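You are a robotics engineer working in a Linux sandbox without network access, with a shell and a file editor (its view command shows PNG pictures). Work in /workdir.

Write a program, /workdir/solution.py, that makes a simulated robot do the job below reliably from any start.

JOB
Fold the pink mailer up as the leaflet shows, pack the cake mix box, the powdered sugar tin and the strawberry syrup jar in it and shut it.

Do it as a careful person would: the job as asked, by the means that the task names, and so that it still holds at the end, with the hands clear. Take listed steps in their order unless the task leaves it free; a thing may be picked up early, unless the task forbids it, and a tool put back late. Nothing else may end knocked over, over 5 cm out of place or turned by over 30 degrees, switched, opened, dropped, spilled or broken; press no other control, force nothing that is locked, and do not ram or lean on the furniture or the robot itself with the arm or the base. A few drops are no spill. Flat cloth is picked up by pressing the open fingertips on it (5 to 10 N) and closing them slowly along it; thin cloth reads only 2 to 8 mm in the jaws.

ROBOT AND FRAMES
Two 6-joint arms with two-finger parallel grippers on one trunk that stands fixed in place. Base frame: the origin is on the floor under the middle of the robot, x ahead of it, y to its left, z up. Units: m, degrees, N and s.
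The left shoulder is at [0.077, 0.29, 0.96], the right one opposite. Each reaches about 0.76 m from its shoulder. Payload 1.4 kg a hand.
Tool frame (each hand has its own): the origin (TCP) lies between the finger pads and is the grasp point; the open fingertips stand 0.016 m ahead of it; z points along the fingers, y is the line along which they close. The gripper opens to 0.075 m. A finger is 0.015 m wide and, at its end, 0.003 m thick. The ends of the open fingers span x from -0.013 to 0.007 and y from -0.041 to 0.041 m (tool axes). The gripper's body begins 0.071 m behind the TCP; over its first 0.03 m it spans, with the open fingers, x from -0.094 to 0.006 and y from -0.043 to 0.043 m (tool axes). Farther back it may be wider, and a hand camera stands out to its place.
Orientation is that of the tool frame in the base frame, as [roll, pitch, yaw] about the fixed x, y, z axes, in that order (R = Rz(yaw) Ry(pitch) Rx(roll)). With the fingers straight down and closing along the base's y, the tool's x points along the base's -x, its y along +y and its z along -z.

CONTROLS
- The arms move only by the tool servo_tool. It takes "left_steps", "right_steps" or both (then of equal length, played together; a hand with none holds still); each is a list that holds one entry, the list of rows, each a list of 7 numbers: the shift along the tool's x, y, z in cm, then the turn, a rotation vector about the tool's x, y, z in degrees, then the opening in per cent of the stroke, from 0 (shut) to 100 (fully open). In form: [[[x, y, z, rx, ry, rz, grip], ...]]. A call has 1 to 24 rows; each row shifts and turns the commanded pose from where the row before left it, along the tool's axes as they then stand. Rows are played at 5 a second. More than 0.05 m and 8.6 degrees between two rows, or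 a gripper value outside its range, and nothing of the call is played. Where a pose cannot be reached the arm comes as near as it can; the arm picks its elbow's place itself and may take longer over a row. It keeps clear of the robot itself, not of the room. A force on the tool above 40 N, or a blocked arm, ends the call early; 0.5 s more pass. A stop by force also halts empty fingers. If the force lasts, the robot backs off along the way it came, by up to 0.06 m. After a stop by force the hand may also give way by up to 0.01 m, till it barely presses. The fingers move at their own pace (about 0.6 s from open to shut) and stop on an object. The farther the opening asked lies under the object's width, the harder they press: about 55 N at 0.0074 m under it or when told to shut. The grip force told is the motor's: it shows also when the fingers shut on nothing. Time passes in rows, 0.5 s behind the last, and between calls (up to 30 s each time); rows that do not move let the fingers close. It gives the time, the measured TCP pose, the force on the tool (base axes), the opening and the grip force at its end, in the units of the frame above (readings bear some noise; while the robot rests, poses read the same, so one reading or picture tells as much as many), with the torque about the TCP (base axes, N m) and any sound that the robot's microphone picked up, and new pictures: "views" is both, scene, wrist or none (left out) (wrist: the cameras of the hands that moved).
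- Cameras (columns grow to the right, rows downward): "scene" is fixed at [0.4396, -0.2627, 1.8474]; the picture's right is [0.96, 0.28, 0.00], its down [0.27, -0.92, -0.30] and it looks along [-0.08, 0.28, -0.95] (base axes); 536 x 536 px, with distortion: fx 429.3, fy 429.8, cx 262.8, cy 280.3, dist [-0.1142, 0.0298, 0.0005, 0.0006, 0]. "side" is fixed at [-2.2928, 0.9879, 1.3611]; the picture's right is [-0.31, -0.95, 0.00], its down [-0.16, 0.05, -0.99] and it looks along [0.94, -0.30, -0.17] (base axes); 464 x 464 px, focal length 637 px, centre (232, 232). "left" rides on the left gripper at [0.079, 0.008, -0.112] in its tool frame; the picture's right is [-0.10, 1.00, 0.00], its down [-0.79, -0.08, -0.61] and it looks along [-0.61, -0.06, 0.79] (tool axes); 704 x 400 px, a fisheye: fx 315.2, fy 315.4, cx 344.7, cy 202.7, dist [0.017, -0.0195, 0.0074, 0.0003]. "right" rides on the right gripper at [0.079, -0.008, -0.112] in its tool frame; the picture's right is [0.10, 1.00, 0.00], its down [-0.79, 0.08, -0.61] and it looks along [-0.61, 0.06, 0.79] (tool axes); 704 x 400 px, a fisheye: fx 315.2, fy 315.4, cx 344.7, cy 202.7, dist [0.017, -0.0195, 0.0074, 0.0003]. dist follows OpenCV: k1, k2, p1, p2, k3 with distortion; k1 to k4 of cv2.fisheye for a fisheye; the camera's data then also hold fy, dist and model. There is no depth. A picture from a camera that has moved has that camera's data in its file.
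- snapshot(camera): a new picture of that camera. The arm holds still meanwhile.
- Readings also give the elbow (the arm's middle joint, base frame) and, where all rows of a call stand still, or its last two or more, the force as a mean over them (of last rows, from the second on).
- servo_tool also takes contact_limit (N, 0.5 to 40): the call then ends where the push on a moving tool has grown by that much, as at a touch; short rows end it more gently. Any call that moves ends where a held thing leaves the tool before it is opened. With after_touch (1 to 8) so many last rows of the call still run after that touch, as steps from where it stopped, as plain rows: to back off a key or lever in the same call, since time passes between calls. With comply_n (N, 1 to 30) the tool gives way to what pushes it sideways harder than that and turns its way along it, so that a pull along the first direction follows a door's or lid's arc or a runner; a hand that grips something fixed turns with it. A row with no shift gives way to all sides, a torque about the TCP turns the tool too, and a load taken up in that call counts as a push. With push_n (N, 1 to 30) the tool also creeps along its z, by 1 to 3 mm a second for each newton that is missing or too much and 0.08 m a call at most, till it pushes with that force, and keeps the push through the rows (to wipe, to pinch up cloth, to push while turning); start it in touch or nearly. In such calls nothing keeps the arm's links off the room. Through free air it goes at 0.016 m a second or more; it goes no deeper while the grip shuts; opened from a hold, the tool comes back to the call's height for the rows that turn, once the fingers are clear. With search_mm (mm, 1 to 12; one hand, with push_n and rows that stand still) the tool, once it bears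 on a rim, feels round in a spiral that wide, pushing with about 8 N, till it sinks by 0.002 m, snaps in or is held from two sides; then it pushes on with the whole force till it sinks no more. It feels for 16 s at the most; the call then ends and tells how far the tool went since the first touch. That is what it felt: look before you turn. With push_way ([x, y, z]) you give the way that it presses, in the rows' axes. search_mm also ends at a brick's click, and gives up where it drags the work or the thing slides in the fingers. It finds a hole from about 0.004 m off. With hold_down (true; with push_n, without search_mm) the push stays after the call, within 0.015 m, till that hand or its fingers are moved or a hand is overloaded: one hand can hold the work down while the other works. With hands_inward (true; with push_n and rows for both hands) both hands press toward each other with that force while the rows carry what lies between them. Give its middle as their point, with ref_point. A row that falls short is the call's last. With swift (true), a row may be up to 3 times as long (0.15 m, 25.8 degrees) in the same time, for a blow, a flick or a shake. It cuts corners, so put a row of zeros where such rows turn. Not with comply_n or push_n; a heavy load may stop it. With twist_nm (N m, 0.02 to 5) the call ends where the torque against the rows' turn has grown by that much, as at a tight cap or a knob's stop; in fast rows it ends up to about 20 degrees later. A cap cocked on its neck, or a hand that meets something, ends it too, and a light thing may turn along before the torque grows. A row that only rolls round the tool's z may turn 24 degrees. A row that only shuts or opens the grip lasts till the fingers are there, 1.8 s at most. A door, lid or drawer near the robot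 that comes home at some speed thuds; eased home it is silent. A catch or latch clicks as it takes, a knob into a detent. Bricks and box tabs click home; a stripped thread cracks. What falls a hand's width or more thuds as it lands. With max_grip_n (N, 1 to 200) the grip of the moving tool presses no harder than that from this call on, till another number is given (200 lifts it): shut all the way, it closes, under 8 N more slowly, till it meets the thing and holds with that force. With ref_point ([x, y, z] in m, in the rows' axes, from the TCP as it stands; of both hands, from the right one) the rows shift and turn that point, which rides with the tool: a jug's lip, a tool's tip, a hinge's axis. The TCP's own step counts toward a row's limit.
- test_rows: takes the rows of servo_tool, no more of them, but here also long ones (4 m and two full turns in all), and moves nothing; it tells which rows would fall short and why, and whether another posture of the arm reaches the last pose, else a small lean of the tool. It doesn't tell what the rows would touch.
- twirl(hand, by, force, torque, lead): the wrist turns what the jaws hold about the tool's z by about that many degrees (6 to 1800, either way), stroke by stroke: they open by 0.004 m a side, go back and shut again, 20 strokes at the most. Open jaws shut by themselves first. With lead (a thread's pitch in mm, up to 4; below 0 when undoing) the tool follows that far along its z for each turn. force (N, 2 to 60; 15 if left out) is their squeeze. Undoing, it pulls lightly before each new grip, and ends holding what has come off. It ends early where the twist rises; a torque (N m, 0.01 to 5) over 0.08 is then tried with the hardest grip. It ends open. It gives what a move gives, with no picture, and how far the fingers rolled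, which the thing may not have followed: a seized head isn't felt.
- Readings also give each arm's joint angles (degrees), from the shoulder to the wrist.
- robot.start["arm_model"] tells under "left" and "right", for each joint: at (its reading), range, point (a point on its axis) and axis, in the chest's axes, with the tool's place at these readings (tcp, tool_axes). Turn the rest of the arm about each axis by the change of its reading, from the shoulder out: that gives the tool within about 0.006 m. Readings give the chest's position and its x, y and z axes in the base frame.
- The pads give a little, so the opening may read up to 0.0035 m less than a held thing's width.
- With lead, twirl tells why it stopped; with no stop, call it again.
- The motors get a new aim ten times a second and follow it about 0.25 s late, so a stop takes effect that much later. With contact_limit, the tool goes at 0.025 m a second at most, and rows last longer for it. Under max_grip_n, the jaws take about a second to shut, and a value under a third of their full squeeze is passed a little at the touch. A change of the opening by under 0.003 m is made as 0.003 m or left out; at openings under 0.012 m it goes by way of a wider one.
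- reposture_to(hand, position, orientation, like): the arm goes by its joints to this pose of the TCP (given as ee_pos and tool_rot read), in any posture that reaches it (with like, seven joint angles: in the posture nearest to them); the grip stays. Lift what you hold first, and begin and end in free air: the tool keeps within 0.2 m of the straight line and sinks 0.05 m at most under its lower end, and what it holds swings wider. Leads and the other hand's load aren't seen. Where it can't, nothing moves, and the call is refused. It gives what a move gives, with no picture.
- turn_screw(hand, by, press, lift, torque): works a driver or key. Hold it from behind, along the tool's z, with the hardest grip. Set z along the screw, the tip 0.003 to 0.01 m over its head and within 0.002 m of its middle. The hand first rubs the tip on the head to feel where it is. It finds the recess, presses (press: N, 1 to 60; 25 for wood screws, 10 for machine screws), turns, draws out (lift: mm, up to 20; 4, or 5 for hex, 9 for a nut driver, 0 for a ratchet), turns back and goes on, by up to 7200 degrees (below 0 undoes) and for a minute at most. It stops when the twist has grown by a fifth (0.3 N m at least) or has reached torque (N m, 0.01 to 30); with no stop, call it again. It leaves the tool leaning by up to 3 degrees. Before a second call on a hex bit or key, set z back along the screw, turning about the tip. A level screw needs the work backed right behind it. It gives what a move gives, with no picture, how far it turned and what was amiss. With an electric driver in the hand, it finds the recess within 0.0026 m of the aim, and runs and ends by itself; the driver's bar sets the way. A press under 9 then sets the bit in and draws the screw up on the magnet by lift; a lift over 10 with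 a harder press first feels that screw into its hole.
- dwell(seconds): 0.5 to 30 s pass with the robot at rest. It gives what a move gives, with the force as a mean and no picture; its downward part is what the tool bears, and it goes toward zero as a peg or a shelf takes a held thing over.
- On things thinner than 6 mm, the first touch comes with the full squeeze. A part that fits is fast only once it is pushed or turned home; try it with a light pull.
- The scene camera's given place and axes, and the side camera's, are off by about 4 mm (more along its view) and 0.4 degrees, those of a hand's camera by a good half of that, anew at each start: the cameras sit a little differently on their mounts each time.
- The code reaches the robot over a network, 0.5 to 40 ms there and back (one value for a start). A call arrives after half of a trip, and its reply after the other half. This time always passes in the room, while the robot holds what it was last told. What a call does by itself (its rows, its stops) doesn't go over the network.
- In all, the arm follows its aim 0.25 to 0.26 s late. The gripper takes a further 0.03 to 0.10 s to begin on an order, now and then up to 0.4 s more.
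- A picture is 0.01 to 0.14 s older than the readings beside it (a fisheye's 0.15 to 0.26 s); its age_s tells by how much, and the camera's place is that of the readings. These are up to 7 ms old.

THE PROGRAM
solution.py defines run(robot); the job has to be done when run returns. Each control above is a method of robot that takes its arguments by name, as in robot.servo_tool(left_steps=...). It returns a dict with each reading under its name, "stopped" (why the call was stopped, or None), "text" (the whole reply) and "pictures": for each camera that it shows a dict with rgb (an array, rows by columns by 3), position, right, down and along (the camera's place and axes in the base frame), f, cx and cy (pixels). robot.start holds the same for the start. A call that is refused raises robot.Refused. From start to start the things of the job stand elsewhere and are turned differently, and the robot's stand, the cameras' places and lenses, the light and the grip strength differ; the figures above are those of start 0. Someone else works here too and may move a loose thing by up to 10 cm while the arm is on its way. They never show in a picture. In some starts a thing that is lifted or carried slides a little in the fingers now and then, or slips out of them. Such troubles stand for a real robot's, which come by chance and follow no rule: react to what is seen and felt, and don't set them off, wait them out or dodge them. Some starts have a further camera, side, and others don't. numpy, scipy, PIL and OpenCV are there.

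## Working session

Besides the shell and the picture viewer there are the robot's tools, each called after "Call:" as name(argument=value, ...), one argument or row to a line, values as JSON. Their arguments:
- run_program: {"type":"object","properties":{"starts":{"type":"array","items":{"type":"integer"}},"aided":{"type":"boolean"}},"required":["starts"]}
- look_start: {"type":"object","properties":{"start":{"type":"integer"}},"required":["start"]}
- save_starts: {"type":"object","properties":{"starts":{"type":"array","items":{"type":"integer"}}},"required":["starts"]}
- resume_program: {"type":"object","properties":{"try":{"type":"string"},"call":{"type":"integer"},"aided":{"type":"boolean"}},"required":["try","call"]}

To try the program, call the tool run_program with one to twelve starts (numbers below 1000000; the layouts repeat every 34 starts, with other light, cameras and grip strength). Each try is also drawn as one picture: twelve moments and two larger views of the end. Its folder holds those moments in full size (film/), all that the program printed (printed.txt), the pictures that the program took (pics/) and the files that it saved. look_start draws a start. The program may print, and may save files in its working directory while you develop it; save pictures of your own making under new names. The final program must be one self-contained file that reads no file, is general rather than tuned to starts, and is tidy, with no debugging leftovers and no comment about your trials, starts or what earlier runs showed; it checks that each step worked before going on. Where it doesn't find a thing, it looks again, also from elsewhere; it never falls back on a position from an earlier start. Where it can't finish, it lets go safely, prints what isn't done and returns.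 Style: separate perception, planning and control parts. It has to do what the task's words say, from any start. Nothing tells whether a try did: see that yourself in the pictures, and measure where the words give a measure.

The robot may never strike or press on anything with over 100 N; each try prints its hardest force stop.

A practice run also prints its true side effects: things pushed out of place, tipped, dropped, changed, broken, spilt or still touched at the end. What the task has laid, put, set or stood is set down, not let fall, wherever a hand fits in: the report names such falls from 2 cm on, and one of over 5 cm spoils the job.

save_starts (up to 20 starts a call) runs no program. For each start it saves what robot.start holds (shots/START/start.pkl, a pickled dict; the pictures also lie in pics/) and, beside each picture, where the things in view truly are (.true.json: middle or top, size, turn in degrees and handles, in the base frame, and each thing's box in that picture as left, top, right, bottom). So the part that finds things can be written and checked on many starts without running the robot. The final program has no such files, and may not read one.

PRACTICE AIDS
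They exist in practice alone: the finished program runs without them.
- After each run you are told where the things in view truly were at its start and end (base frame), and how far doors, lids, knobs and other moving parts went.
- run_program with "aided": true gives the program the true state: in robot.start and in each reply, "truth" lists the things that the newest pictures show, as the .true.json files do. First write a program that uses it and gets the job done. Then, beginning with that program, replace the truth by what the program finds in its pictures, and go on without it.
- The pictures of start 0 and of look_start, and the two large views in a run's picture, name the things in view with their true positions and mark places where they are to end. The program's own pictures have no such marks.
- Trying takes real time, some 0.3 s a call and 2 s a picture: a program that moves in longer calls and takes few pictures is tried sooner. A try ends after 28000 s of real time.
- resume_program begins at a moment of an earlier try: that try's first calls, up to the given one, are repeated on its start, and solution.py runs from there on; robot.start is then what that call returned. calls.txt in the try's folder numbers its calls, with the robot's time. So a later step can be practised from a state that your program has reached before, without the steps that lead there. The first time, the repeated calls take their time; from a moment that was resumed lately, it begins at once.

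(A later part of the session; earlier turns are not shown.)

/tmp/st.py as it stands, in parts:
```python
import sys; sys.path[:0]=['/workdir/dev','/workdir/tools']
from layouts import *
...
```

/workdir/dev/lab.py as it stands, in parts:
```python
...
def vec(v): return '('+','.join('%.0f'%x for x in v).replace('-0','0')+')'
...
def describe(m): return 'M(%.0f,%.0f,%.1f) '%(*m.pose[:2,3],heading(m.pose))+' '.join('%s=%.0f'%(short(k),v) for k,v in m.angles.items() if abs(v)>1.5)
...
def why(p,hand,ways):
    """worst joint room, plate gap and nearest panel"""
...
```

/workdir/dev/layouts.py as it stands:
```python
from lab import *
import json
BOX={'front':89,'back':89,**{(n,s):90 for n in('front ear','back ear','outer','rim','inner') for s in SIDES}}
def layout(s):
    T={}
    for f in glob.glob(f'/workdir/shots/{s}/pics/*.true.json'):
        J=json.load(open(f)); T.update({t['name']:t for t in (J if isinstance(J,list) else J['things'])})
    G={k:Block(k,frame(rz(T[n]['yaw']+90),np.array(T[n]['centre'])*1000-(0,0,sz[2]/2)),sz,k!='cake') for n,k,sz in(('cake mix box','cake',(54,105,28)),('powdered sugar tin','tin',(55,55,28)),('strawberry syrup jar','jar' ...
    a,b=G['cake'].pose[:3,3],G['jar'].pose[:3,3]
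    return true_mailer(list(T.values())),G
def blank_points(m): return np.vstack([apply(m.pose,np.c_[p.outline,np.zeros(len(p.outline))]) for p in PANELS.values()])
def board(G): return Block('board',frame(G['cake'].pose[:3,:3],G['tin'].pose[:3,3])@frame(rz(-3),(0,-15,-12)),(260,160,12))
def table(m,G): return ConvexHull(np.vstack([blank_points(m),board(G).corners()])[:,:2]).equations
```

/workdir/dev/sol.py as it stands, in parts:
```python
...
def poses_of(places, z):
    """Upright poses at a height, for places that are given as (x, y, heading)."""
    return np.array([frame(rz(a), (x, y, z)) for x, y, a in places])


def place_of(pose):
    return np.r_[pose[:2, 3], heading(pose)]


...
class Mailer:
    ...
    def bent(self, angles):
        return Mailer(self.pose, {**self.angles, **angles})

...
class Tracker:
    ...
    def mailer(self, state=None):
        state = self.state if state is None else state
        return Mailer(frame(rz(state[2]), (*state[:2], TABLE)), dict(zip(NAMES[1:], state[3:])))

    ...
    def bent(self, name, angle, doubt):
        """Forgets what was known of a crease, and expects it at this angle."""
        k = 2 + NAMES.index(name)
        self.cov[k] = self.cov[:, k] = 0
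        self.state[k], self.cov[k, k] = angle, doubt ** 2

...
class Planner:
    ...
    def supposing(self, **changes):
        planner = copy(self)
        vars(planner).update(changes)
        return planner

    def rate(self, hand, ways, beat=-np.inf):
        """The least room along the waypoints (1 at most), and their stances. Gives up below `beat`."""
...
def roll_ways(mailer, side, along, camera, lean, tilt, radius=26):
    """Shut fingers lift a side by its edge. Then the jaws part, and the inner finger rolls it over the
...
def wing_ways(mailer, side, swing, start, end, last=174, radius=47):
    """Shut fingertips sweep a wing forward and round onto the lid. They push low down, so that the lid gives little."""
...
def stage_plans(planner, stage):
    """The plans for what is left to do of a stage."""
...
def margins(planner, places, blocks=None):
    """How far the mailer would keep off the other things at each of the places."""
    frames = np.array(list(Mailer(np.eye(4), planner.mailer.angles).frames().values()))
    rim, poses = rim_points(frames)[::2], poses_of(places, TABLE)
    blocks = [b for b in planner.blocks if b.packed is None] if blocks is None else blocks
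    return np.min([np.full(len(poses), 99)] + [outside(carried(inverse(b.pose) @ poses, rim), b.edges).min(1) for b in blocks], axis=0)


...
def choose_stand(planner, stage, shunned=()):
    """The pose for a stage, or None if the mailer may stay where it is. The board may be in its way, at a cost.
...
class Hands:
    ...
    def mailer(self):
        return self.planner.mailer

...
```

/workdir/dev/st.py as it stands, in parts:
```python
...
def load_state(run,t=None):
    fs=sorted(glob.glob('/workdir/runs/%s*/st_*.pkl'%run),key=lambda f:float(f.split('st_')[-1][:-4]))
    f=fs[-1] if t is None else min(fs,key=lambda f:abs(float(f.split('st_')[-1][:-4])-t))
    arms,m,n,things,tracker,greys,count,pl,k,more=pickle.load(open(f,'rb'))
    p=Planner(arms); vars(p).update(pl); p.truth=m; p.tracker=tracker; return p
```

```bash
cd /workdir && sed -n '/^== 8/,$p' runs/084_start117/log.txt | cut -c1-230 | head -40; echo ----114; grep -n -B3 -A3 "out of reach" runs/084_start114/log.txt | cut -c1-250; cat dev/st.py
```

```text
== 8 raise_back[] t=439 call 395 cpu 101
 -395  crankR -0.07 (105,102,45) cam-90 lean(0,18)
     gripped  R e(1,2,0) F(0,-2,0) w2 | r.baea=90
     cranked  R e(6,3,0) F(-1,-1,4) w2 | M(422,-186,-120) ba=58 r.baea=74
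!? 456.5 r (row 2: the arm would meet the robot's body; short by 0.004 m and 1.0 degrees; no cle
A move broke off: a pose is out of reach
   066 FAILED 066l:4/282 067r:20/173 d(-41,42,-5) ba-23 r.baea+10 | M(403,-193,-116) ba=22
   068 FAILED 068l:12/236 069r:7/218 ba-23 r.baea+10 | 
   070  071r:148/220 c(50,-52,5) d(10,-10,0) fr+20 ba-24 fl-3 r.baea+10 l.baea-3 | 
 -430  crankR 0.13 (105,103,44) cam-90 lean(0,21)
   072 FAILED 072r:11/150 fr+20 ba-24 fl-3 r.baea+10 l.baea-3 | 
   073  073l:177/261 074r:159/236 c(-5,10,0) d(5,0,0) fr+21 ba-24 fl-4 r.baea+10 r.ou-3 l.baea-3 | 
  crankR 0.05 (105,103,44) cam-90 lean(0,18)
   075 FAILED 075r:19/153 fr+21 ba-24 fl-4 r.baea+10 r.ou-3 l.baea-3 | 
A move broke off: the jaws missed the back ear
   076  076l:172/256 077r:157/255 fr+22 ba-26 fl-4 r.baea+19 r.ou-4 | r.baea=66
 -460  crankR 0.03 (105,104,43) cam-90 lean(0,18)
   078 FAILED 078r:39/159 fr+22 ba-26 fl-4 r.baea+19 r.ou-4 | 
   079  079l:162/258 080r:131/207 fr+21 ba-22 li-4 fl-4 r.baea+19 r.ou-3 | 
  crankR 0.24 (105,102,45) cam-90 lean(0,21)
   081 FAILED 081r:37/161 fr+21 ba-22 li-4 fl-4 r.baea+19 r.ou-3 | 
A move broke off: the jaws missed the back ear
   082  082l:169/258 083r:164/262 fr+22 ba-24 li-4 r.baea+19 r.ou-4 r.wi-8 l.baea+3 | 
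Stopped: the back wall does not stand. Not done: raising the back wall, rolling a side in, packing the goods, folding a wing, shutting the lid, putting the board back
END t=566 M(401,-192,-116.4) fr=85 l.frea=94 ba=22 l.in=17 l.baea=92 r.baea=66 r.frea=92 r.in=18
----114
18-== 1 fold[('inner', 1)] t=47 call 36 cpu 15
19- -36  pinch_liftL 0.66 (191,20,5) cam-90 lean(2,15)
20-!? 51.9 l (row 7: the arm would meet the robot's body; short by 0.01 m and 1.0 degrees; another
21:A move broke off: a pose is out of reach
22-  stand inner (325,180,-100) 0.40 
23- -53  dragRL 1.00 (140,0,3) cam-3 lean(0,0) || (-140,0,3) cam-97 lean(0,0)
24-     slid  R e(9,2,-3) F(-4,-1,6) w0 L e(0,15,-4) F(2,-1,5) w0 | M(336,184,-102)
--
114-!? 529.1 r (row 14: the arm would meet the robot's body; short by 0.004 m and 5.0 degrees; no cl
115-!? 538.2 r (row 5: the arm would meet the robot's body; short by 0.004 m and 6.0 degrees; no cle
116-!? 540.9 r (row 5: the arm would meet the robot's body; short by 0.007 m and 0.0 degrees; no cle
117:A move broke off: a pose is out of reach
118- -562  front_earRL 0.61 (126,-139,41) cam-119 lean(15,15) || (-45,-70,45) cam178 lean(-30,-4)
119-!? 550.2 r (row 16: the arm would meet the robot's body; short by 0.005 m and 6.0 degrees; no cl
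120-!? 568.8 r (row 5: the arm would meet the robot's body; short by 0.007 m and 0.0 degrees; no cle
121:A move broke off: a pose is out of reach
122-  stand front ear (325,240,-90) 0.30 
123- -582  carryL 1.00 (0,-71,45) cam-0 lean(0,-5)
124-   094  d(-8,-3,-1) | M(335,243,-90)
from lab import *
def load_state(run,t=None):
    fs=sorted(glob.glob('/workdir/runs/%s*/st_*.pkl'%run),key=lambda f:float(f.split('st_')[-1][:-4]))
    f=fs[-1] if t is None else min(fs,key=lambda f:abs(float(f.split('st_')[-1][:-4])-t))
    arms,m,n,things,tracker,greys,count,pl,k,more=pickle.load(open(f,'rb'))
    p=Planner(arms); vars(p).update(pl); p.truth=m; p.tracker=tracker; return p
```

```bash
cd /workdir && cat src/b_robot.py src/e_eyes.py
```

```text
# ---------------------------------------------------------------------------------------------
# Model of the robot
# ---------------------------------------------------------------------------------------------

HANDS = ('left', 'right')
OTHER = {'left': 'right', 'right': 'left'}
MOUNT = {'left': np.array([60., 300, 960]), 'right': np.array([60., -300, 960])}
UPPER_ARM, FOREARM, WRIST = 264, np.array([245., 0, 60]), 74
FLANGE_TO_TOOL = np.array([[0, 0, 1.], [0, 1, 0], [-1, 0, 0]])
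WRIST_TO_TCP = np.array([44, 0, 166.3])
LOW = np.radians([-148, -88, -88, -88, -88, -118])
HIGH = np.radians([148, 118, 85, 88, 88, 118])
DOWN = np.diag([-1., 1, -1])
CAMERA = np.array([79., 0, -112])       # in the tool frame
OPEN = 75
TABLE = 740
PLATE = np.array(list(product((20, 60, 100, 140), range(-360, 361, 40), [860], [24])))      # balls on the trunk's plate


def links(hand, q):
    """Frames of the shoulder, the elbow, the forearm's end, the two wrist links and the tool."""
    a = np.degrees(q)
    R = rz(a[0])
    shoulder = MOUNT[hand] + 20 * R[:, 0]
    upper = R @ ry(a[1])
    elbow = shoulder + UPPER_ARM * upper[:, 2]
    fore = upper @ ry(a[2])
    end = elbow + fore @ FOREARM
    pitched = fore @ ry(a[3])
    centre = end + WRIST * pitched[:, 0]
    yawed = pitched @ rz(a[4])
    tool = yawed @ rx(a[5]) @ FLANGE_TO_TOOL
    return [frame(R, shoulder), frame(upper, elbow), frame(fore, end), frame(pitched, end),
            frame(yawed, centre), frame(tool, centre + tool @ WRIST_TO_TCP)]


def forward(hand, q):
    return links(hand, q)[-1]


def joints_for(hand, T):
    """Joint angles for a tool pose, and the room (degrees) that they leave to the limits."""
    R = T[:3, :3]
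    centre = T[:3, 3] - R @ WRIST_TO_TCP - MOUNT[hand]
    swing = np.arctan2(centre[1], centre[0])
    W = rz(-np.degrees(swing)) @ R @ FLANGE_TO_TOOL.T
    pitch = np.arctan2(-W[2, 0], W[0, 0])
    x, z = np.hypot(centre[0], centre[1]) - 20 - WRIST * np.cos(pitch), centre[2] + WRIST * np.sin(pitch)
    fore, span = np.linalg.norm(FOREARM), np.hypot(x, z)
    bend = np.arccos(np.clip((span ** 2 - UPPER_ARM ** 2 - fore ** 2) / (2 * UPPER_ARM * fore), -1, 1))
    shoulder = np.arctan2(x, z) - np.arctan2(fore * np.sin(bend), UPPER_ARM + fore * np.cos(bend))
    elbow = bend - np.arctan2(FOREARM[0], FOREARM[2])
    q = np.array([swing, shoulder, elbow, pitch - shoulder - elbow,
                  np.arcsin(np.clip(W[1, 0], -1, 1)), np.arctan2(-W[1, 2], W[1, 1])])
    return q, min(room_of(q), 7 + (UPPER_ARM + fore - span - 8) * 0.9)


def room_of(q):
    """Degrees to the nearest joint limit, a stretched elbow included."""
    return np.degrees(min((q - LOW).min(), (HIGH - q).min(), 0.55 * (q[2] + np.arctan2(FOREARM[0], FOREARM[2]) - 0.2)))


def joint_axes(hand, chain):
    """The direction of each joint's axis, and a point on it."""
    axes = np.array([chain[0][:3, 2], chain[0][:3, 1], chain[0][:3, 1], chain[0][:3, 1], chain[3][:3, 2], chain[4][:3, 0]])
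    return axes, np.array([MOUNT[hand]] + [chain[i][:3, 3] for i in (0, 1, 2, 4, 4)])


def jacobian(hand, q):
    """Shift (mm) and turn (rad) of the tool for each radian of each joint."""
    chain = links(hand, q)
    axes, points = joint_axes(hand, chain)
    return np.vstack([np.cross(axes, chain[5][:3, 3] - points).T, axes.T])


def weight_torques(hand, q):
    """The torque (N mm) of the arm's own weight on each joint."""
    chain = links(hand, q)
    axes, points = joint_axes(hand, chain)
    centres = np.array([chain[1][:3, 3], chain[2][:3, 3], chain[4][:3, 3], apply(chain[5], (-40, 0, -100))])
    borne = 9.8 * np.array([1.25, .97, .4, .7]) * (np.arange(4) >= np.array([0, 0, 1, 2, 3, 3])[:, None])
    levers = borne @ centres - borne.sum(1)[:, None] * points
    return levers[:, 0] * axes[:, 1] - levers[:, 1] * axes[:, 0]


def tip(y=0.0):
    """A point between the fingertips, in the tool frame."""
    return np.array([-3, y, 16.])


# Balls that cover an arm: link, centre, radius, and the finger that it rides on. The first ones,
# up to HAND_BALLS, lie within the finer outline of hand_points.
BALLS = np.array(
    [[5, x, s * y, z, r, s] for s in (1, -1)
     for x, y, z, r in [(-4, 4, 4, 8), (-12, 12, -24, 10), (-11, 24, -62, 14), (-93, 22, -61, 13)]] +
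    [[5, -59, 45, -95, 14, 0], [5, -59, -45, -95, 14, 0], [5, 92, 0, -122, 16, 0], [5, 36, 0, -115, 13, 0],
     [5, -42, 0, -135, 30, 0], [4, 0, 0, 0, 38, 0], [3, 10, 0, 0, 54, 0], [3, 71, 0, 66, 41, 0],
     [2, -50, 0, -8, 40, 0], [2, -100, 0, -10, 33, 0], [2, -160, 0, -10, 34, 0], [2, -245, 0, -60, 45, 0]], float)
HAND_BALLS = 8
RADII = BALLS[:, 4]


def balls(chain, width):
    F = np.array(chain)[BALLS[:, 0].astype(int)]
    local = BALLS[:, 1:4] + np.outer(BALLS[:, 5], (0, width / 2, 0))
    return np.einsum('kij,kj->ki', F[:, :3, :3], local) + F[:, :3, 3]


def _finger_points():
    points = []
    for z in (16, 8, 0, -9, -18, -28, -38, -48, -58):
        back = np.interp(-z, [-16, 38, 50], [-9, -57, -90])
        flare = np.interp(-z, [-16, 0, 20, 42, 58], [3, 7, 14, 28, 33])
        points += [(x, y, z) for x in np.linspace(back, 3, int((3 - back) / 12) + 1) for y in (0, flare)]
    return np.array(points)


FINGER = _finger_points()
PALM = np.array([(x, y, z) for x in np.linspace(-94, 5, 9) for y in np.linspace(-1, 1, 9) for z in (-62, -88)])


def hand_points(width):
    """Points on the two fingers and, after them, on the gripper's body, in the tool frame."""
    finger = FINGER + (0, width / 2, 0)
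    palm = PALM * (1, 55, 1)
    palm[::2, 1] *= max(1, (width / 2 + 33) / 55)
    return np.vstack([finger, finger * (1, -1, 1), palm])
# ---------------------------------------------------------------------------------------------
# Perception: looking
# ---------------------------------------------------------------------------------------------

SURE = 0.42     # the quality from which a thing counts as found


class Eyes:
    """Takes pictures with the hands' cameras, and keeps what the arms and the planner know up to date."""

    def __init__(self, rig, planner):
        self.rig, self.planner, self.tracker = rig, planner, Tracker()
        self.greys = {hand: [] for hand in HANDS}
        self.publish()

    def view(self, hand, picture=None):
        arms, greys = self.rig.arms, self.greys[hand]
        view = View(picture or self.rig.picture(hand), arms[hand], arms[OTHER[hand]], np.median(greys, axis=0) if len(greys) > 4 else None)
        greys += [view.grey] * (len(greys) <= 4)
        return view

    def publish(self):
        for hand, arm in self.rig.arms.items():
            arm.recalibrate(self.tracker.state[Tracker.ERRORS[hand]])
        self.planner.mailer = self.tracker.mailer()
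        for block in self.planner.blocks:
            if block.packed is not None:
                block.pose = self.planner.mailer.pose @ block.packed

    def expect(self, angles, doubt):
        for name, angle in angles.items():
            self.tracker.bent(name, angle, doubt)
        self.publish()

    def pushed(self, shift_by, turn_by, bend_by=0.0, pose=None):
        self.tracker.shaken(shift_by, turn_by, bend_by, pose)
        self.publish()

    def follow(self, views, loose=()):
        """Corrects what is known of the mailer; tells whether the views show it."""
        self.tracker.shaken(0.3, 0.1, 0.1)
        seen = self.tracker.correct(views, loose)
        self.publish()
        return seen

    def discover(self, views):
        """Seeks the flat blank anywhere in front of the robot."""
        self.tracker = Tracker()
        seen = self.tracker.correct(views, (), 350, 180)
        self.publish()
        return seen

    def find(self, block, views, reach, spin):
        """Seeks a thing round where it was; if the views show it, it is noted there. Gives the quality."""
        found, quality = max((find_block(block, view, reach, spin, self.tracker.random) for view in views), key=lambda f: f[1], default=(block, 0))
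        if quality > SURE:
            block.pose = found.pose
        return quality

    def take_stock(self, views):
        """Seeks the leaflet and the board, and the goods on that."""
        mailer = self.planner.mailer
        leaflet, board = LEAFLET.at(mailer.pose @ shift(y=450)), BOARD.at(BOARD.pose)
        qualities = {leaflet: self.find(leaflet, [view.without(mailer) for view in views], 320, 55), board: self.find(board, views, 400, 90)}
        self.planner.blocks = [block for block, quality in qualities.items() if quality > SURE]
        if qualities[board] > SURE:
            self.find_goods(GOODS, views)

    def find_goods(self, goods, views):
        """Seeks goods on the board; gives those that the views do not show."""
        board, missing = self.planner.block('board'), []
        for good in goods:
            sought = good.at(board.pose @ shift(z=board.size[2]))
            if self.find(sought, views, 135, 180) <= SURE:
                missing.append(good)
            elif good.name in [block.name for block in self.planner.blocks]:
                self.planner.block(good.name).pose = sought.pose
            else:
                self.planner.blocks.append(sought)
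        return missing

    def mark_table(self):
        """Notes the part of the table that things are seen to stand on."""
        feet = [apply(self.planner.mailer.pose, RIM_POINT)] + [block.corners() for block in self.planner.blocks]
        self.planner.table = ConvexHull(np.vstack(feet)[:, :2]).equations
```

```bash
cd /workdir && sed -n '/^== 9/,$p' runs/084_start114/log.txt | grep -v "^       x" | cut -c1-200 | head -70; sed -n '/^== 9/,/^== 10/p' runs/084_start127/log.txt | cut -c1-200 | head -30
```

```text
== 9 lock_side[] t=712 call 698 cpu 141
 -698  rollR 0.64 (264,0,4) cam-98 lean(35,-25)
   106  l.baea-3 | 
!! 743.8 row 7 (right hand): the held thing left the tool
     closed  R e(-8,3,5) F(-3,0,2) w12 L e(-3,2,-1) F(0,1,6) w2 | r.ri=70 r.in=107
     pressed  R e(-5,-4,-8) F(-5,1,22) w15 |  89.8/69.7/267.0
     pressed  R e(-5,-3,-8) F(-7,2,25) w15 | r.in=109 89.9/69.5/268.4
     pressed  R e(-1,-5,-8) F(-4,0,26) w15 |  89.9/69.5/268.4
    772.2 heard: click, click
     pressed  R e(-4,-4,-10) F(-6,1,26) w16 | M(394,252,-92) r.ri=81 r.in=100 89.8/80.8/270.1
!! 775.5 row 12 (right hand): the held thing left the tool
== 10 lock_side[] t=778 call 779 cpu 142
 -779REALIGN left False (np.float64(5.202904780137791), np.float64(6.629394778658595))
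   107  l.ou-3 | fr=88 ba=89
  stand box (380,95,-88) 0.30 
 -791   108  c(8,1,-1) d(-7,-6,0) | M(394,101,-88)
 -797  back_earL -0.23 (-145,33,46) cam-82 lean(-24,-34)
     bent  L e(6,3,2) F(0,0,0) w0 | l.baea=110
   110  d(-12,-1,0) | l.baea=87
 -808  rollL 0.64 (-263,0,6) cam-82 lean(-35,-25)
!! 839.5 row 8 (left hand): the held thing left the tool
     closed  L e(5,5,4) F(2,0,1) w13 R e(4,-9,-7) F(1,-2,7) w8 | l.ri=80 l.in=99
     pressed  L e(2,-5,-4) F(5,2,19) w15 | l.ri=94 l.in=86 89.8/94.0/270.2
     pressed  L e(3,-5,-4) F(7,2,19) w15 |  89.7/94.8/270.0
     pressed  L e(0,-6,-4) F(4,2,22) w15 |  89.8/93.8/270.1
     pressed  L e(4,-5,-5) F(8,1,22) w15 |  89.7/94.8/270.0
     pressed  L e(1,-6,-5) F(6,2,22) w15 |  89.7/94.8/270.0
   112  d(-11,-5,-1) | 
 -902  seatL 1.00 (-104,10,20) cam-90 lean(0,-34)
     pressed  L e(3,-5,-5) F(7,1,17) w14 |  89.7/94.3/270.0
     pressed  L e(4,-5,-5) F(7,2,18) w14 |  89.7/94.8/270.0
     pressed  L e(0,-7,-5) F(5,1,21) w15 |  89.7/93.7/270.1
     pressed  L e(4,-5,-6) F(8,2,20) w15 | M(387,103,-88) 89.7/93.5/270.0
!? 925.3 l (row 14: the arm would meet the robot's body; short by 0.004 m and 1.0 degrees; no cl
     pressed  L e(2,-5,-5) F(5,2,19) w15 |  89.8/94.7/270.2
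 -958  seatL 0.96 (-104,10,20) cam-90 lean(0,-34)
   115  li-3 | 
     pressed  L e(3,-4,-5) F(6,0,16) w15 |  89.7/93.8/270.0
     pressed  L e(3,-4,-6) F(7,4,17) w15 |  89.7/93.8/270.0
     pressed  L e(1,-5,-6) F(4,1,20) w15 |  89.7/93.2/270.1
     pressed  L e(3,-5,-6) F(8,2,18) w15 |  89.7/93.1/270.1
!? 977.9 l (row 14: the arm would meet the robot's body; short by 0.005 m and 1.0 degrees; no cl
     pressed  L e(2,-6,-5) F(6,2,17) w15 |  89.7/94.8/270.0
   116  d(-15,-4,-1) li-3 | 
 -1014  seatL 0.85 (-105,10,20) cam-90 lean(0,-34)
   117  li-4 | 
     pressed  L e(3,-4,-5) F(6,1,16) w15 |  89.7/93.8/270.0
     pressed  L e(4,-4,-5) F(7,3,15) w14 |  89.7/93.0/270.0
     pressed  L e(1,-6,-5) F(4,2,17) w15 |  89.7/93.3/270.0
     pressed  L e(4,-4,-6) F(7,3,17) w15 | M(386,107,-87) 89.7/92.9/270.1
!? 1030.3 l (row 14: the arm would meet the robot's body; short by 0.005 m and 1.0 degrees; no cl
     pressed  L e(3,-4,-5) F(6,2,16) w15 |  89.7/93.1/270.0
   118  li-5 | l.ri=92
Stopped: the tabs of a side do not click in. Not done: rolling a side in, packing the goods, folding a wing, shutting the lid, putting the board back
END t=1051 M(386,108,-87.0) ba=89 r.ou=90 fr=89 r.in=99 r.baea=90 r.ri=80 r.frea=90 l.ou=90 l.baea=90 l.frea=90 l.ri=92 l.in=87
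== 9 lock_side[] t=643 call 637 cpu 119
 -637  rollR 0.64 (262,0,9) cam-101 lean(35,-32)
!! 653.0 row 4 (right hand): the force on the tool passed its limit at 40 N (the readings are from after the stop)
A move broke off: stopped in row 4 (right hand): the force on the tool passed its limit at 40 N (the readings are from after the stop); the commanded pose is now the measured one
REALIGN right True (np.float64(9.355788838110772), np.float64(1.8681926331301526))
   107  c(2,8,0) d(-2,7,2) | M(388,132,-99) r.in=22 l.baea=76
 -659  rollR 0.62 (262,0,13) cam-101 lean(35,-32)
       x(0)  R e(-1,1,2) F(2,1,-2) w10 | r.ou=33 r.ri=12 r.in=46
       x(0)  R e(-1,1,2) F(3,-1,1) w30 | r.ou=58 r.ri=9 r.in=38
       x(-1)  R e(-6,-1,6) F(3,0,0) w52 | r.ou=74 r.in=37
       x(-1)  R e(-6,-2,3) F(2,-1,2) w55 | r.ou=87
       x(-1)  R e(0,-2,-3) F(3,-1,3) w58 | r.ou=90 r.ri=15 r.in=49
       x(-1)  R e(2,-2,-3) F(3,-1,4) w55 | r.ri=25 r.in=57
       x(0)  R e(2,-2,-4) F(3,0,3) w48 | r.ri=44 r.in=61
       x(0)  R e(0,-2,-2) F(1,0,3) w37 | r.ri=48
       x(1)  R e(-1,-3,-5) F(2,0,4) w34 | r.ri=62 r.in=66
       x(1)  R e(0,-5,-5) F(1,0,4) w30 | r.ou=89 r.ri=73 r.in=70
       x(2)  R e(-2,-7,-3) F(3,-2,3) w30 | r.ri=80
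       x(1)  R e(-2,-5,3) F(0,-1,3) w30 | r.ri=84
       x(1)  R e(-2,-1,4) F(1,-1,2) w31 | r.frea=90 r.ri=89
!! 691.3 row 7 (right hand): the held thing left the tool
     closed  R e(-2,3,6) F(1,-2,5) w12 L e(-4,-1,-2) F(-2,0,3) w2 | r.ri=70 r.in=107
     pressed  R e(-3,0,-2) F(-4,1,24) w15 |  89.7/69.7/266.0
!! 700.2 row 3 (right hand): the held thing left the tool
     pressed  R e(2,-3,-3) F(-6,0,26) w15 | r.in=109 89.9/69.4/268.6
     pressed  R e(6,-4,-4) F(-2,1,28) w15 | M(386,128,-99) 89.9/69.4/268.6
    721.5 heard: click, click
     pressed  R e(5,-4,-6) F(-7,0,28) w16 | r.ri=81 r.in=100 89.9/80.7/270.2
!! 724.7 row 12 (right hand): the held thing left the tool
== 10 lock_side[] t=727 call 743 cpu 122
```

```bash
cd /workdir && sed -n '/^== 10/,$p' runs/084_start102/log.txt | grep -v "^       x" | cut -c1-200 | head -24; sed -n '/^== 7/,/^== 8/p' runs/084_start127/log.txt | cut -c1-200;  sed -n '/^== 7/,/^== 8/p' runs/084_start132/log.txt | cut -c1-200; sed -n '/^== 13/,/^== 14/p' runs/084_start119/log.txt | cut -c1-200
```

```text
== 10 lock_side[] t=642 call 657 cpu 111
 -657   099  d(-10,14,3) | 
 -669  back_earL 0.10 (-147,35,45) cam-82 lean(-24,-34)
   100  | M(365,75,-90)
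     bent  L e(6,2,3) F(-1,-2,1) w0 | l.baea=108
   101  | l.baea=87
 -680  rollL -0.30 (-266,0,4) cam-82 lean(-35,-25)
     closed  L e(6,5,3) F(1,1,0) w13 R e(6,-6,0) F(1,-1,6) w8 | l.ri=50 l.in=125
!? 710.2 l (row 9: the arm would meet the robot's body; short by 0.007 m and 1.0 degrees; no cle
     pressed  L e(7,-1,-2) F(3,3,7) w15 | l.ri=54 l.in=123 90.4/53.7/267.3
!? 714.5 l (row 10: the arm would meet the robot's body; short by 0.007 m and 1.0 degrees; no cl
     pressed  L e(6,-3,-2) F(4,-1,10) w16 | l.ri=58 l.in=121 90.4/58.3/269.9
!? 719.0 l (row 8: the arm would meet the robot's body; short by 0.006 m and 1.0 degrees; no cle
     pressed  L e(3,-4,-2) F(2,0,11) w15 |  90.4/57.9/269.4
!? 723.2 l (row 11: the arm would meet the robot's body; short by 0.006 m and 1.0 degrees; no cl
     pressed  L e(7,-5,-3) F(6,0,8) w16 |  90.4/58.8/270.0
!? 728.0 l (row 9: the arm would meet the robot's body; short by 0.008 m and 1.0 degrees; no cle
     pressed  L e(3,-5,-2) F(4,1,9) w15 |  90.4/59.5/270.0
   103  c(-7,3,1) | l.frea=86 l.baea=87 l.ou=52 l.ri=33 l.in=78
 -777A move broke off: the hands do not reach there
 -780A move broke off: the hands do not reach there
 -783A move broke off: the hands do not reach there
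   106  ba+3 | 
Stopped: the tabs of a side do not click in. Not done: rolling a side in, packing the goods, folding a wing, shutting the lid, putting the board back
== 7 fold[('front ear', -1)] t=540 call 521 cpu 89
 -521  front_earLR 0.23 (-120,-137,41) cam-90 lean(0,0) || (45,-70,45) cam4 lean(42,-3)
!? 540.1 l (row 9: the arm would meet the robot's body; short by 0.008 m and 2.0 degrees; no cle
!? 545.3 l (row 2: the arm would meet the robot's body; short by 0.003 m and 1.0 degrees; no cle
!? 545.3 l (row 2: the arm would meet the robot's body; short by 0.003 m and 1.0 degrees; no cle
!? 545.3 l (row 2: the arm would meet the robot's body; short by 0.003 m and 1.0 degrees; no cle
!? 545.3 l (row 2: the arm would meet the robot's body; short by 0.003 m and 1.0 degrees; no cle
A move broke off: no free route for the arms
 -532  front_earLR 0.22 (-120,-137,41) cam-90 lean(0,0) || (45,-70,45) cam4 lean(42,-3)
!? 548.2 l (row 8: the arm would meet the robot's body; short by 0.01 m and 2.0 degrees; no clea
!? 553.3 l (row 2: the arm would meet the robot's body; short by 0.005 m and 1.0 degrees; no cle
!? 553.3 l (row 2: the arm would meet the robot's body; short by 0.005 m and 1.0 degrees; no cle
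!? 553.3 l (row 2: the arm would meet the robot's body; short by 0.005 m and 1.0 degrees; no cle
!? 553.3 l (row 2: the arm would meet the robot's body; short by 0.005 m and 1.0 degrees; no cle
A move broke off: no free route for the arms
   093  fl-3 | 
 -543  front_earLR 0.13 (-120,-137,41) cam-90 lean(0,0) || (45,-70,45) cam4 lean(42,-3)
!? 556.2 l (row 8: the arm would meet the robot's body; short by 0.01 m and 2.0 degrees; no clea
!? 563.8 l (row 2: the arm would meet the robot's body; short by 0.005 m and 1.0 degrees; no cle
!? 563.8 l (row 2: the arm would meet the robot's body; short by 0.005 m and 1.0 degrees; no cle
!? 563.8 l (row 2: the arm would meet the robot's body; short by 0.005 m and 1.0 degrees; no cle
!? 563.8 l (row 2: the arm would meet the robot's body; short by 0.005 m and 1.0 degrees; no cle
A move broke off: no free route for the arms
   095  fl-4 | 
  stand front ear (385,120,-100) 0.30 
 -554  carryL 1.00 (0,-70,45) cam180 lean(0,-4)
   098  | M(385,125,-98)
 -573  front_earLR 0.72 (-113,-145,41) cam-90 lean(-15,0) || (45,-70,45) cam2 lean(30,-4)
     sweep  L e(4,-1,0) F(-1,3,-1) w0 R e(-3,4,1) F(3,-2,8) w2 | l.frea=172
   102  | l.frea=92
== 8 raise_back[] t=616 call 604 cpu 115
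== 7 fold[('front ear', -1)] t=350 call 342 cpu 46
 -342  front_earLR 0.25 (-118,-143,41) cam-121 lean(-15,15) || (45,-70,45) cam2 lean(30,-4)
!? 350.5 l (row 13: the arm would meet the robot's body; short by 0.008 m and 2.0 degrees; no cl
!? 357.3 l (row 2: the arm would meet the robot's body; short by 0.006 m and 2.0 degrees; no cle
!? 357.3 l (row 2: the arm would meet the robot's body; short by 0.006 m and 2.0 degrees; no cle
!? 357.3 l (row 2: the arm would meet the robot's body; short by 0.006 m and 2.0 degrees; no cle
!? 357.3 l (row 2: the arm would meet the robot's body; short by 0.006 m and 2.0 degrees; no cle
A move broke off: no free route for the arms
  stand front ear (380,95,-88) 0.30 
 -353  carryL 1.00 (0,-70,45) cam180 lean(0,-4)
   057  | M(384,92,-87)
 -372  front_earLR 0.88 (-129,-129,42) cam15 lean(-15,15) || (45,-70,45) cam1 lean(15,-4)
     sweep  L e(3,-2,-1) F(0,2,-1) w0 R e(1,1,0) F(1,-1,6) w3 | l.frea=172
   061  | l.frea=94
== 8 raise_back[] t=416 call 407 cpu 60
== 13 pack[] t=777 call 839 cpu 129
   find jar 095r 0.84 (721,-14,-105) d(-8,11)
 -843  shoveR board 0.91 (170,251,13) cam-166 lean(7,-21) || (192,195,58) cam-166 lean(7,-21)
   find board 096r 0.53 (714,-86,-105) d(-3,27)
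     slid  R e(-31,-6,-14) F(6,2,19) w0 | 
   find board 097r 0.80 (642,-125,-107) d(-2,10)
   find jar 097r 0.83 (652,-36,-107) d(-5,10)
   find jar 098r 0.88 (653,-36,-107) d(-4,10)
 -867  fetchR jar 0.87 (83,267,38) cam-85 lean(3,-42) || (227,238,38) cam-77 lean(10,-41)
A move broke off: no free route for the arms
   find jar 099r 0.86 (653,-38,-107) d(-4,8)
 -870  fetchR jar 0.80 (82,266,38) cam-45 lean(30,-30) || (224,235,38) cam-17 lean(40,-12)
REALIGN right False (np.float64(12.157179728448828), np.float64(0.7031163862743655))
   find jar 100r 0.76 (633,-51,-107) d(-24,-5)
     taken  R e(-2,2,4) F(-1,2,0) w0 | 
A move broke off: the jaws missed the jar
   find jar 101r 0.85 (651,-43,-107) d(-6,3)
 -895  fetchR jar 0.76 (87,263,39) cam-25 lean(45,-21) || (229,238,39) cam-97 lean(-6,-50)
   find jar 102r 0.59 (648,-50,-107) d(-9,-4)
     taken  R e(1,-1,-4) F(0,1,0) w0 | 
A move broke off: the jaws missed the jar
   find jar 103r 0.86 (655,-32,-107) d(-6,8)
 -923  fetchR jar 0.73 (76,267,39) cam-25 lean(45,-21) || (227,238,39) cam-77 lean(12,-49)
   find jar 104r 0.56 (649,-44,-107) d(-12,-4)
     taken  R e(1,1,-4) F(1,-1,1) w0 | 
A move broke off: the jaws missed the jar
   find jar 105r 0.87 (658,-26,-107) d(-5,10)
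 -947  fetchR jar 0.71 (71,271,38) cam-55 lean(24,-35) || (231,236,38) cam-137 lean(-30,-29)
REALIGN right False (np.float64(12.273201235703084), np.float64(1.2413452799843794))
   find jar 106r 0.88 (657,-27,-107) d(-6,9)
     taken  R e(-1,-1,-2) F(1,-3,1) w41 | 
   107 FAILED 107r:0/0 | 
     put  R e(0,1,2) F(-1,1,0) w41 | 
   find jar 108r 0.91 (623,-187,172) d(-2,12)
 -995  packR jar 0.90 (235,240,38) cam-87 lean(1,-26) || (37,-25,29) cam-90 lean(0,-26)
   find jar 109r 0.92 (625,-185,172) d(0,14)
     taken  R e(0,1,-4) F(1,0,3) w44 | 
     put  R e(-2,1,5) F(0,-2,5) w44 | 
   111  l.wi-3 | 
   find jar 112r 0.88 (368,18,169) d(-3,5)
== 14 fold[('wing', 1)] t=963 call 1028 cpu 162
```

```bash
cd /workdir && ls runs/084_start102/st_* | tail -12 | xargs -n1 basename | tr '\n' ' '; cat > /tmp/t1.py <<'E'
import sys; sys.path.insert(0,'/workdir/dev')
from st import *
p=load_state('084_start102',665)
print(describe(p.mailer),p.keeper,[(b.name,vec(place_of(b.pose))) for b in p.blocks])
for pl in [place_of(p.mailer.pose),(380,95,-88),(400,65,-90),(400,95,-90),(420,65,-90),(400,125,-90),(380,-35,-90),(400,-65,-90)]:
    q=p.supposing(mailer=replace(p.mailer,pose=poses_of([pl],TABLE)[0]))
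    t=time.time(); print(vec(pl),[round(x.value,2) for x in stage_plans(q,'box')], margins(p,[pl]).round(),'%.1fs'%(time.time()-t))
t=time.time(); c=choose_stand(p,'box'); print(c is None or place_of(c),time.time()-t)
E
OMP_NUM_THREADS=1 python3 /tmp/t1.py
```

```text
st_541.3.pkl st_559.8.pkl st_578.5.pkl st_603.8.pkl st_63.9.pkl st_641.8.pkl st_648.8.pkl st_678.7.pkl st_737.9.pkl st_740.2.pkl st_742.2.pkl st_84.9.pkl M(356,89,-87.2) fr=89 ba=89 r.frea=90 r.baea=90 r.ou=90 r.ri=90 r.in=90 l.frea=86 l.baea=87 l.in=16 right [('leaflet', '(543,492,-61)'), ('board', '(568,-201,-64)'), ('cake', '(585,-284,-62)'), ('tin', '(581,-187,-64)'), ('jar', '(521,-125,-64)')]
(356,89,-87) [np.float64(-0.3), 0.94, np.float64(-0.5), 0.83] [49.] 2.0s
(380,95,-88) [np.float64(0.35), 0.94, -0.6, 0.83] [43.] 1.9s
(400,65,-90) [np.float64(0.12), 0.94, -0.6, 0.81] [8.] 1.9s
(400,95,-90) [np.float64(-0.38), 0.94, -0.6, 0.81] [34.] 2.1s
(420,65,-90) [np.float64(-0.49), 0.94, -0.6, 0.81] [-1.] 2.1s
(400,125,-90) [-0.6, 0.96, -0.6, 0.81] [47.] 2.0s
(380,-35,-90) [np.float64(0.35), 0.9, 0.9, 0.61] [-12.] 2.6s
(400,-65,-90) [np.float64(0.35), 0.9, 0.9, 0.61] [-25.] 2.6s
True 18.86423969268799
```

```bash
cd /workdir && cat > /tmp/t1.py <<'E'
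import sys; sys.path.insert(0,'/workdir/dev')
from st import *
p=load_state('084_start102',665)
print(np.degrees(p.arms['left'].offsets),np.degrees(p.arms['right'].offsets))
angles = {(name, side): 90 for name in ('outer', 'rim', 'inner') for side in SIDES}
for pl in [(380,95,-88),(400,65,-90),(400,125,-90)]:
    q=p.supposing(mailer=replace(p.mailer,pose=poses_of([pl],TABLE)[0]).bent({**angles,('wing',1):90}),keeper=None)
    print(pl)
    for swing,start,end in product((0,30,-30),((25,0),(42,20)),((25,50),)):
        w=wing_ways(q.mailer,-1,swing,start,end); print('  ',swing,start,end,'%.2f'%q.rate('left',w)[0],why(q,'left',w)[:150])
    q=p.supposing(mailer=replace(p.mailer,pose=poses_of([pl],TABLE)[0]),keeper='right')
    for lean in (25,32):
        w=roll_ways(q.mailer,-1,0,0,lean,35); print('  roll',lean,'%.2f'%q.rate('left',w)[0],why(q,'left',w)[:250])
E
OMP_NUM_THREADS=1 python3 /tmp/t1.py
```

```text
[ 2.9  1.   0.3  3.6 -0.5  3.7] [ 2.   1.1  0.  -1.5  0.5  3.4]
(380, 95, -88)
   0 (25, 0) (25, 50) -1.42 0[ -17table] 1[ -8table] 2[ -7table] 3[ -9table]
   0 (42, 20) (25, 50) -1.42 0[ -17table] 1[ -13table] 2[ -13table] 3[ 3table]
   30 (25, 0) (25, 50) -1.42 0[ -17table] 1[ -8table] 2[ -7table] 3[ -10table] 4[ 9table]
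   30 (42, 20) (25, 50) -1.42 0[ -17table] 1[ -13table] 2[ -13table] 3[ 2table]
   -30 (25, 0) (25, 50) -1.42 0[ -17table] 1[ -8table] 2[ -7table] 3[ -7table]
   -30 (42, 20) (25, 50) -1.42 0[ -17table] 1[ -13table] 2[ -13table] 3[ 5table]
  roll 25 -1.09 0[ -13table] 1[ 3table] 2[ 10table] 12[ 4l.frea:[3,18,16]] 19[ 11l.ri:[5,0,-62]]
  roll 32 0.38 0[ 7table] 12[ 5l.frea:[3,18,16]] 19[ 11l.ri:[5,0,-62]]
(400, 65, -90)
   0 (25, 0) (25, 50) -1.42 0[ -17table] 1[ -15table] 2[ -5table] 3[ -7table] 4[ 11table]
   0 (42, 20) (25, 50) -1.42 0[ -17table] 1[ -12table] 2[ -10table] 3[ 2table]
   30 (25, 0) (25, 50) -1.42 0[ -17table] 1[ -15table] 2[ -5table] 3[ -8table] 4[ 7table]
   30 (42, 20) (25, 50) -1.42 0[ -17table] 1[ -12table] 2[ -10table] 3[ -0table]
   -30 (25, 0) (25, 50) -1.42 0[ -17table] 1[ -15table] 2[ -5table] 3[ -6table]
   -30 (42, 20) (25, 50) -1.42 0[ -17table] 1[ -12table] 2[ -10table] 3[ 3table]
  roll 25 -2.41 0[ -29table] 1[ -11table] 2[ -2table] 3[ 4table] 12[ 4l.frea:[3,18,16]] 19[ 11l.ri:[5,0,-62]]
  roll 32 -0.76 0[ -9table] 1[ 9table] 12[ 5l.frea:[3,18,16]] 19[ 11l.ri:[5,0,-62]]
(400, 125, -90)
   0 (25, 0) (25, 50) -2.22 0[j3=87/r-0 -17table] 1[ -27table] 2[ -22table] 3[ -12table] 4[ -3table]
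   0 (42, 20) (25, 50) -2.60 0[ -23table] 1[ -31table] 2[ -22table] 3[ -13table] 4[ 3table]
   30 (25, 0) (25, 50) -2.22 0[j3=87/r-0 -17table] 1[ -27table] 2[ -22table] 3[ -13table] 4[ -5table] 5[ 9table]
   30 (42, 20) (25, 50) -2.60 0[ -23table] 1[ -31table] 2[ -22table] 3[ -15table] 4[ 0table]
   -30 (25, 0) (25, 50) -2.22 0[j3=87/r-0 -17table] 1[ -27table] 2[ -22table] 3[ -13table] 4[ -3table]
   -30 (42, 20) (25, 50) -2.60 0[ -23table] 1[ -31table] 2[ -22table] 3[ -12table] 4[ 4table]
  roll 25 -3.67 0[ -44table] 1[ -42table] 2[ -34table] 3[ -28table] 4[ -16table] 5[ -3table] 6[ 12table] 12[ 4l.frea:[3,18,16]] 19[ 11l.ri:[5,0,-62]]
  roll 32 -3.27 0[ -39table] 1[ -23table] 2[ -14table] 3[ -9table] 4[ 5table] 12[ 5l.frea:[3,18,16]] 19[ 11l.ri:[5,0,-62]]
```

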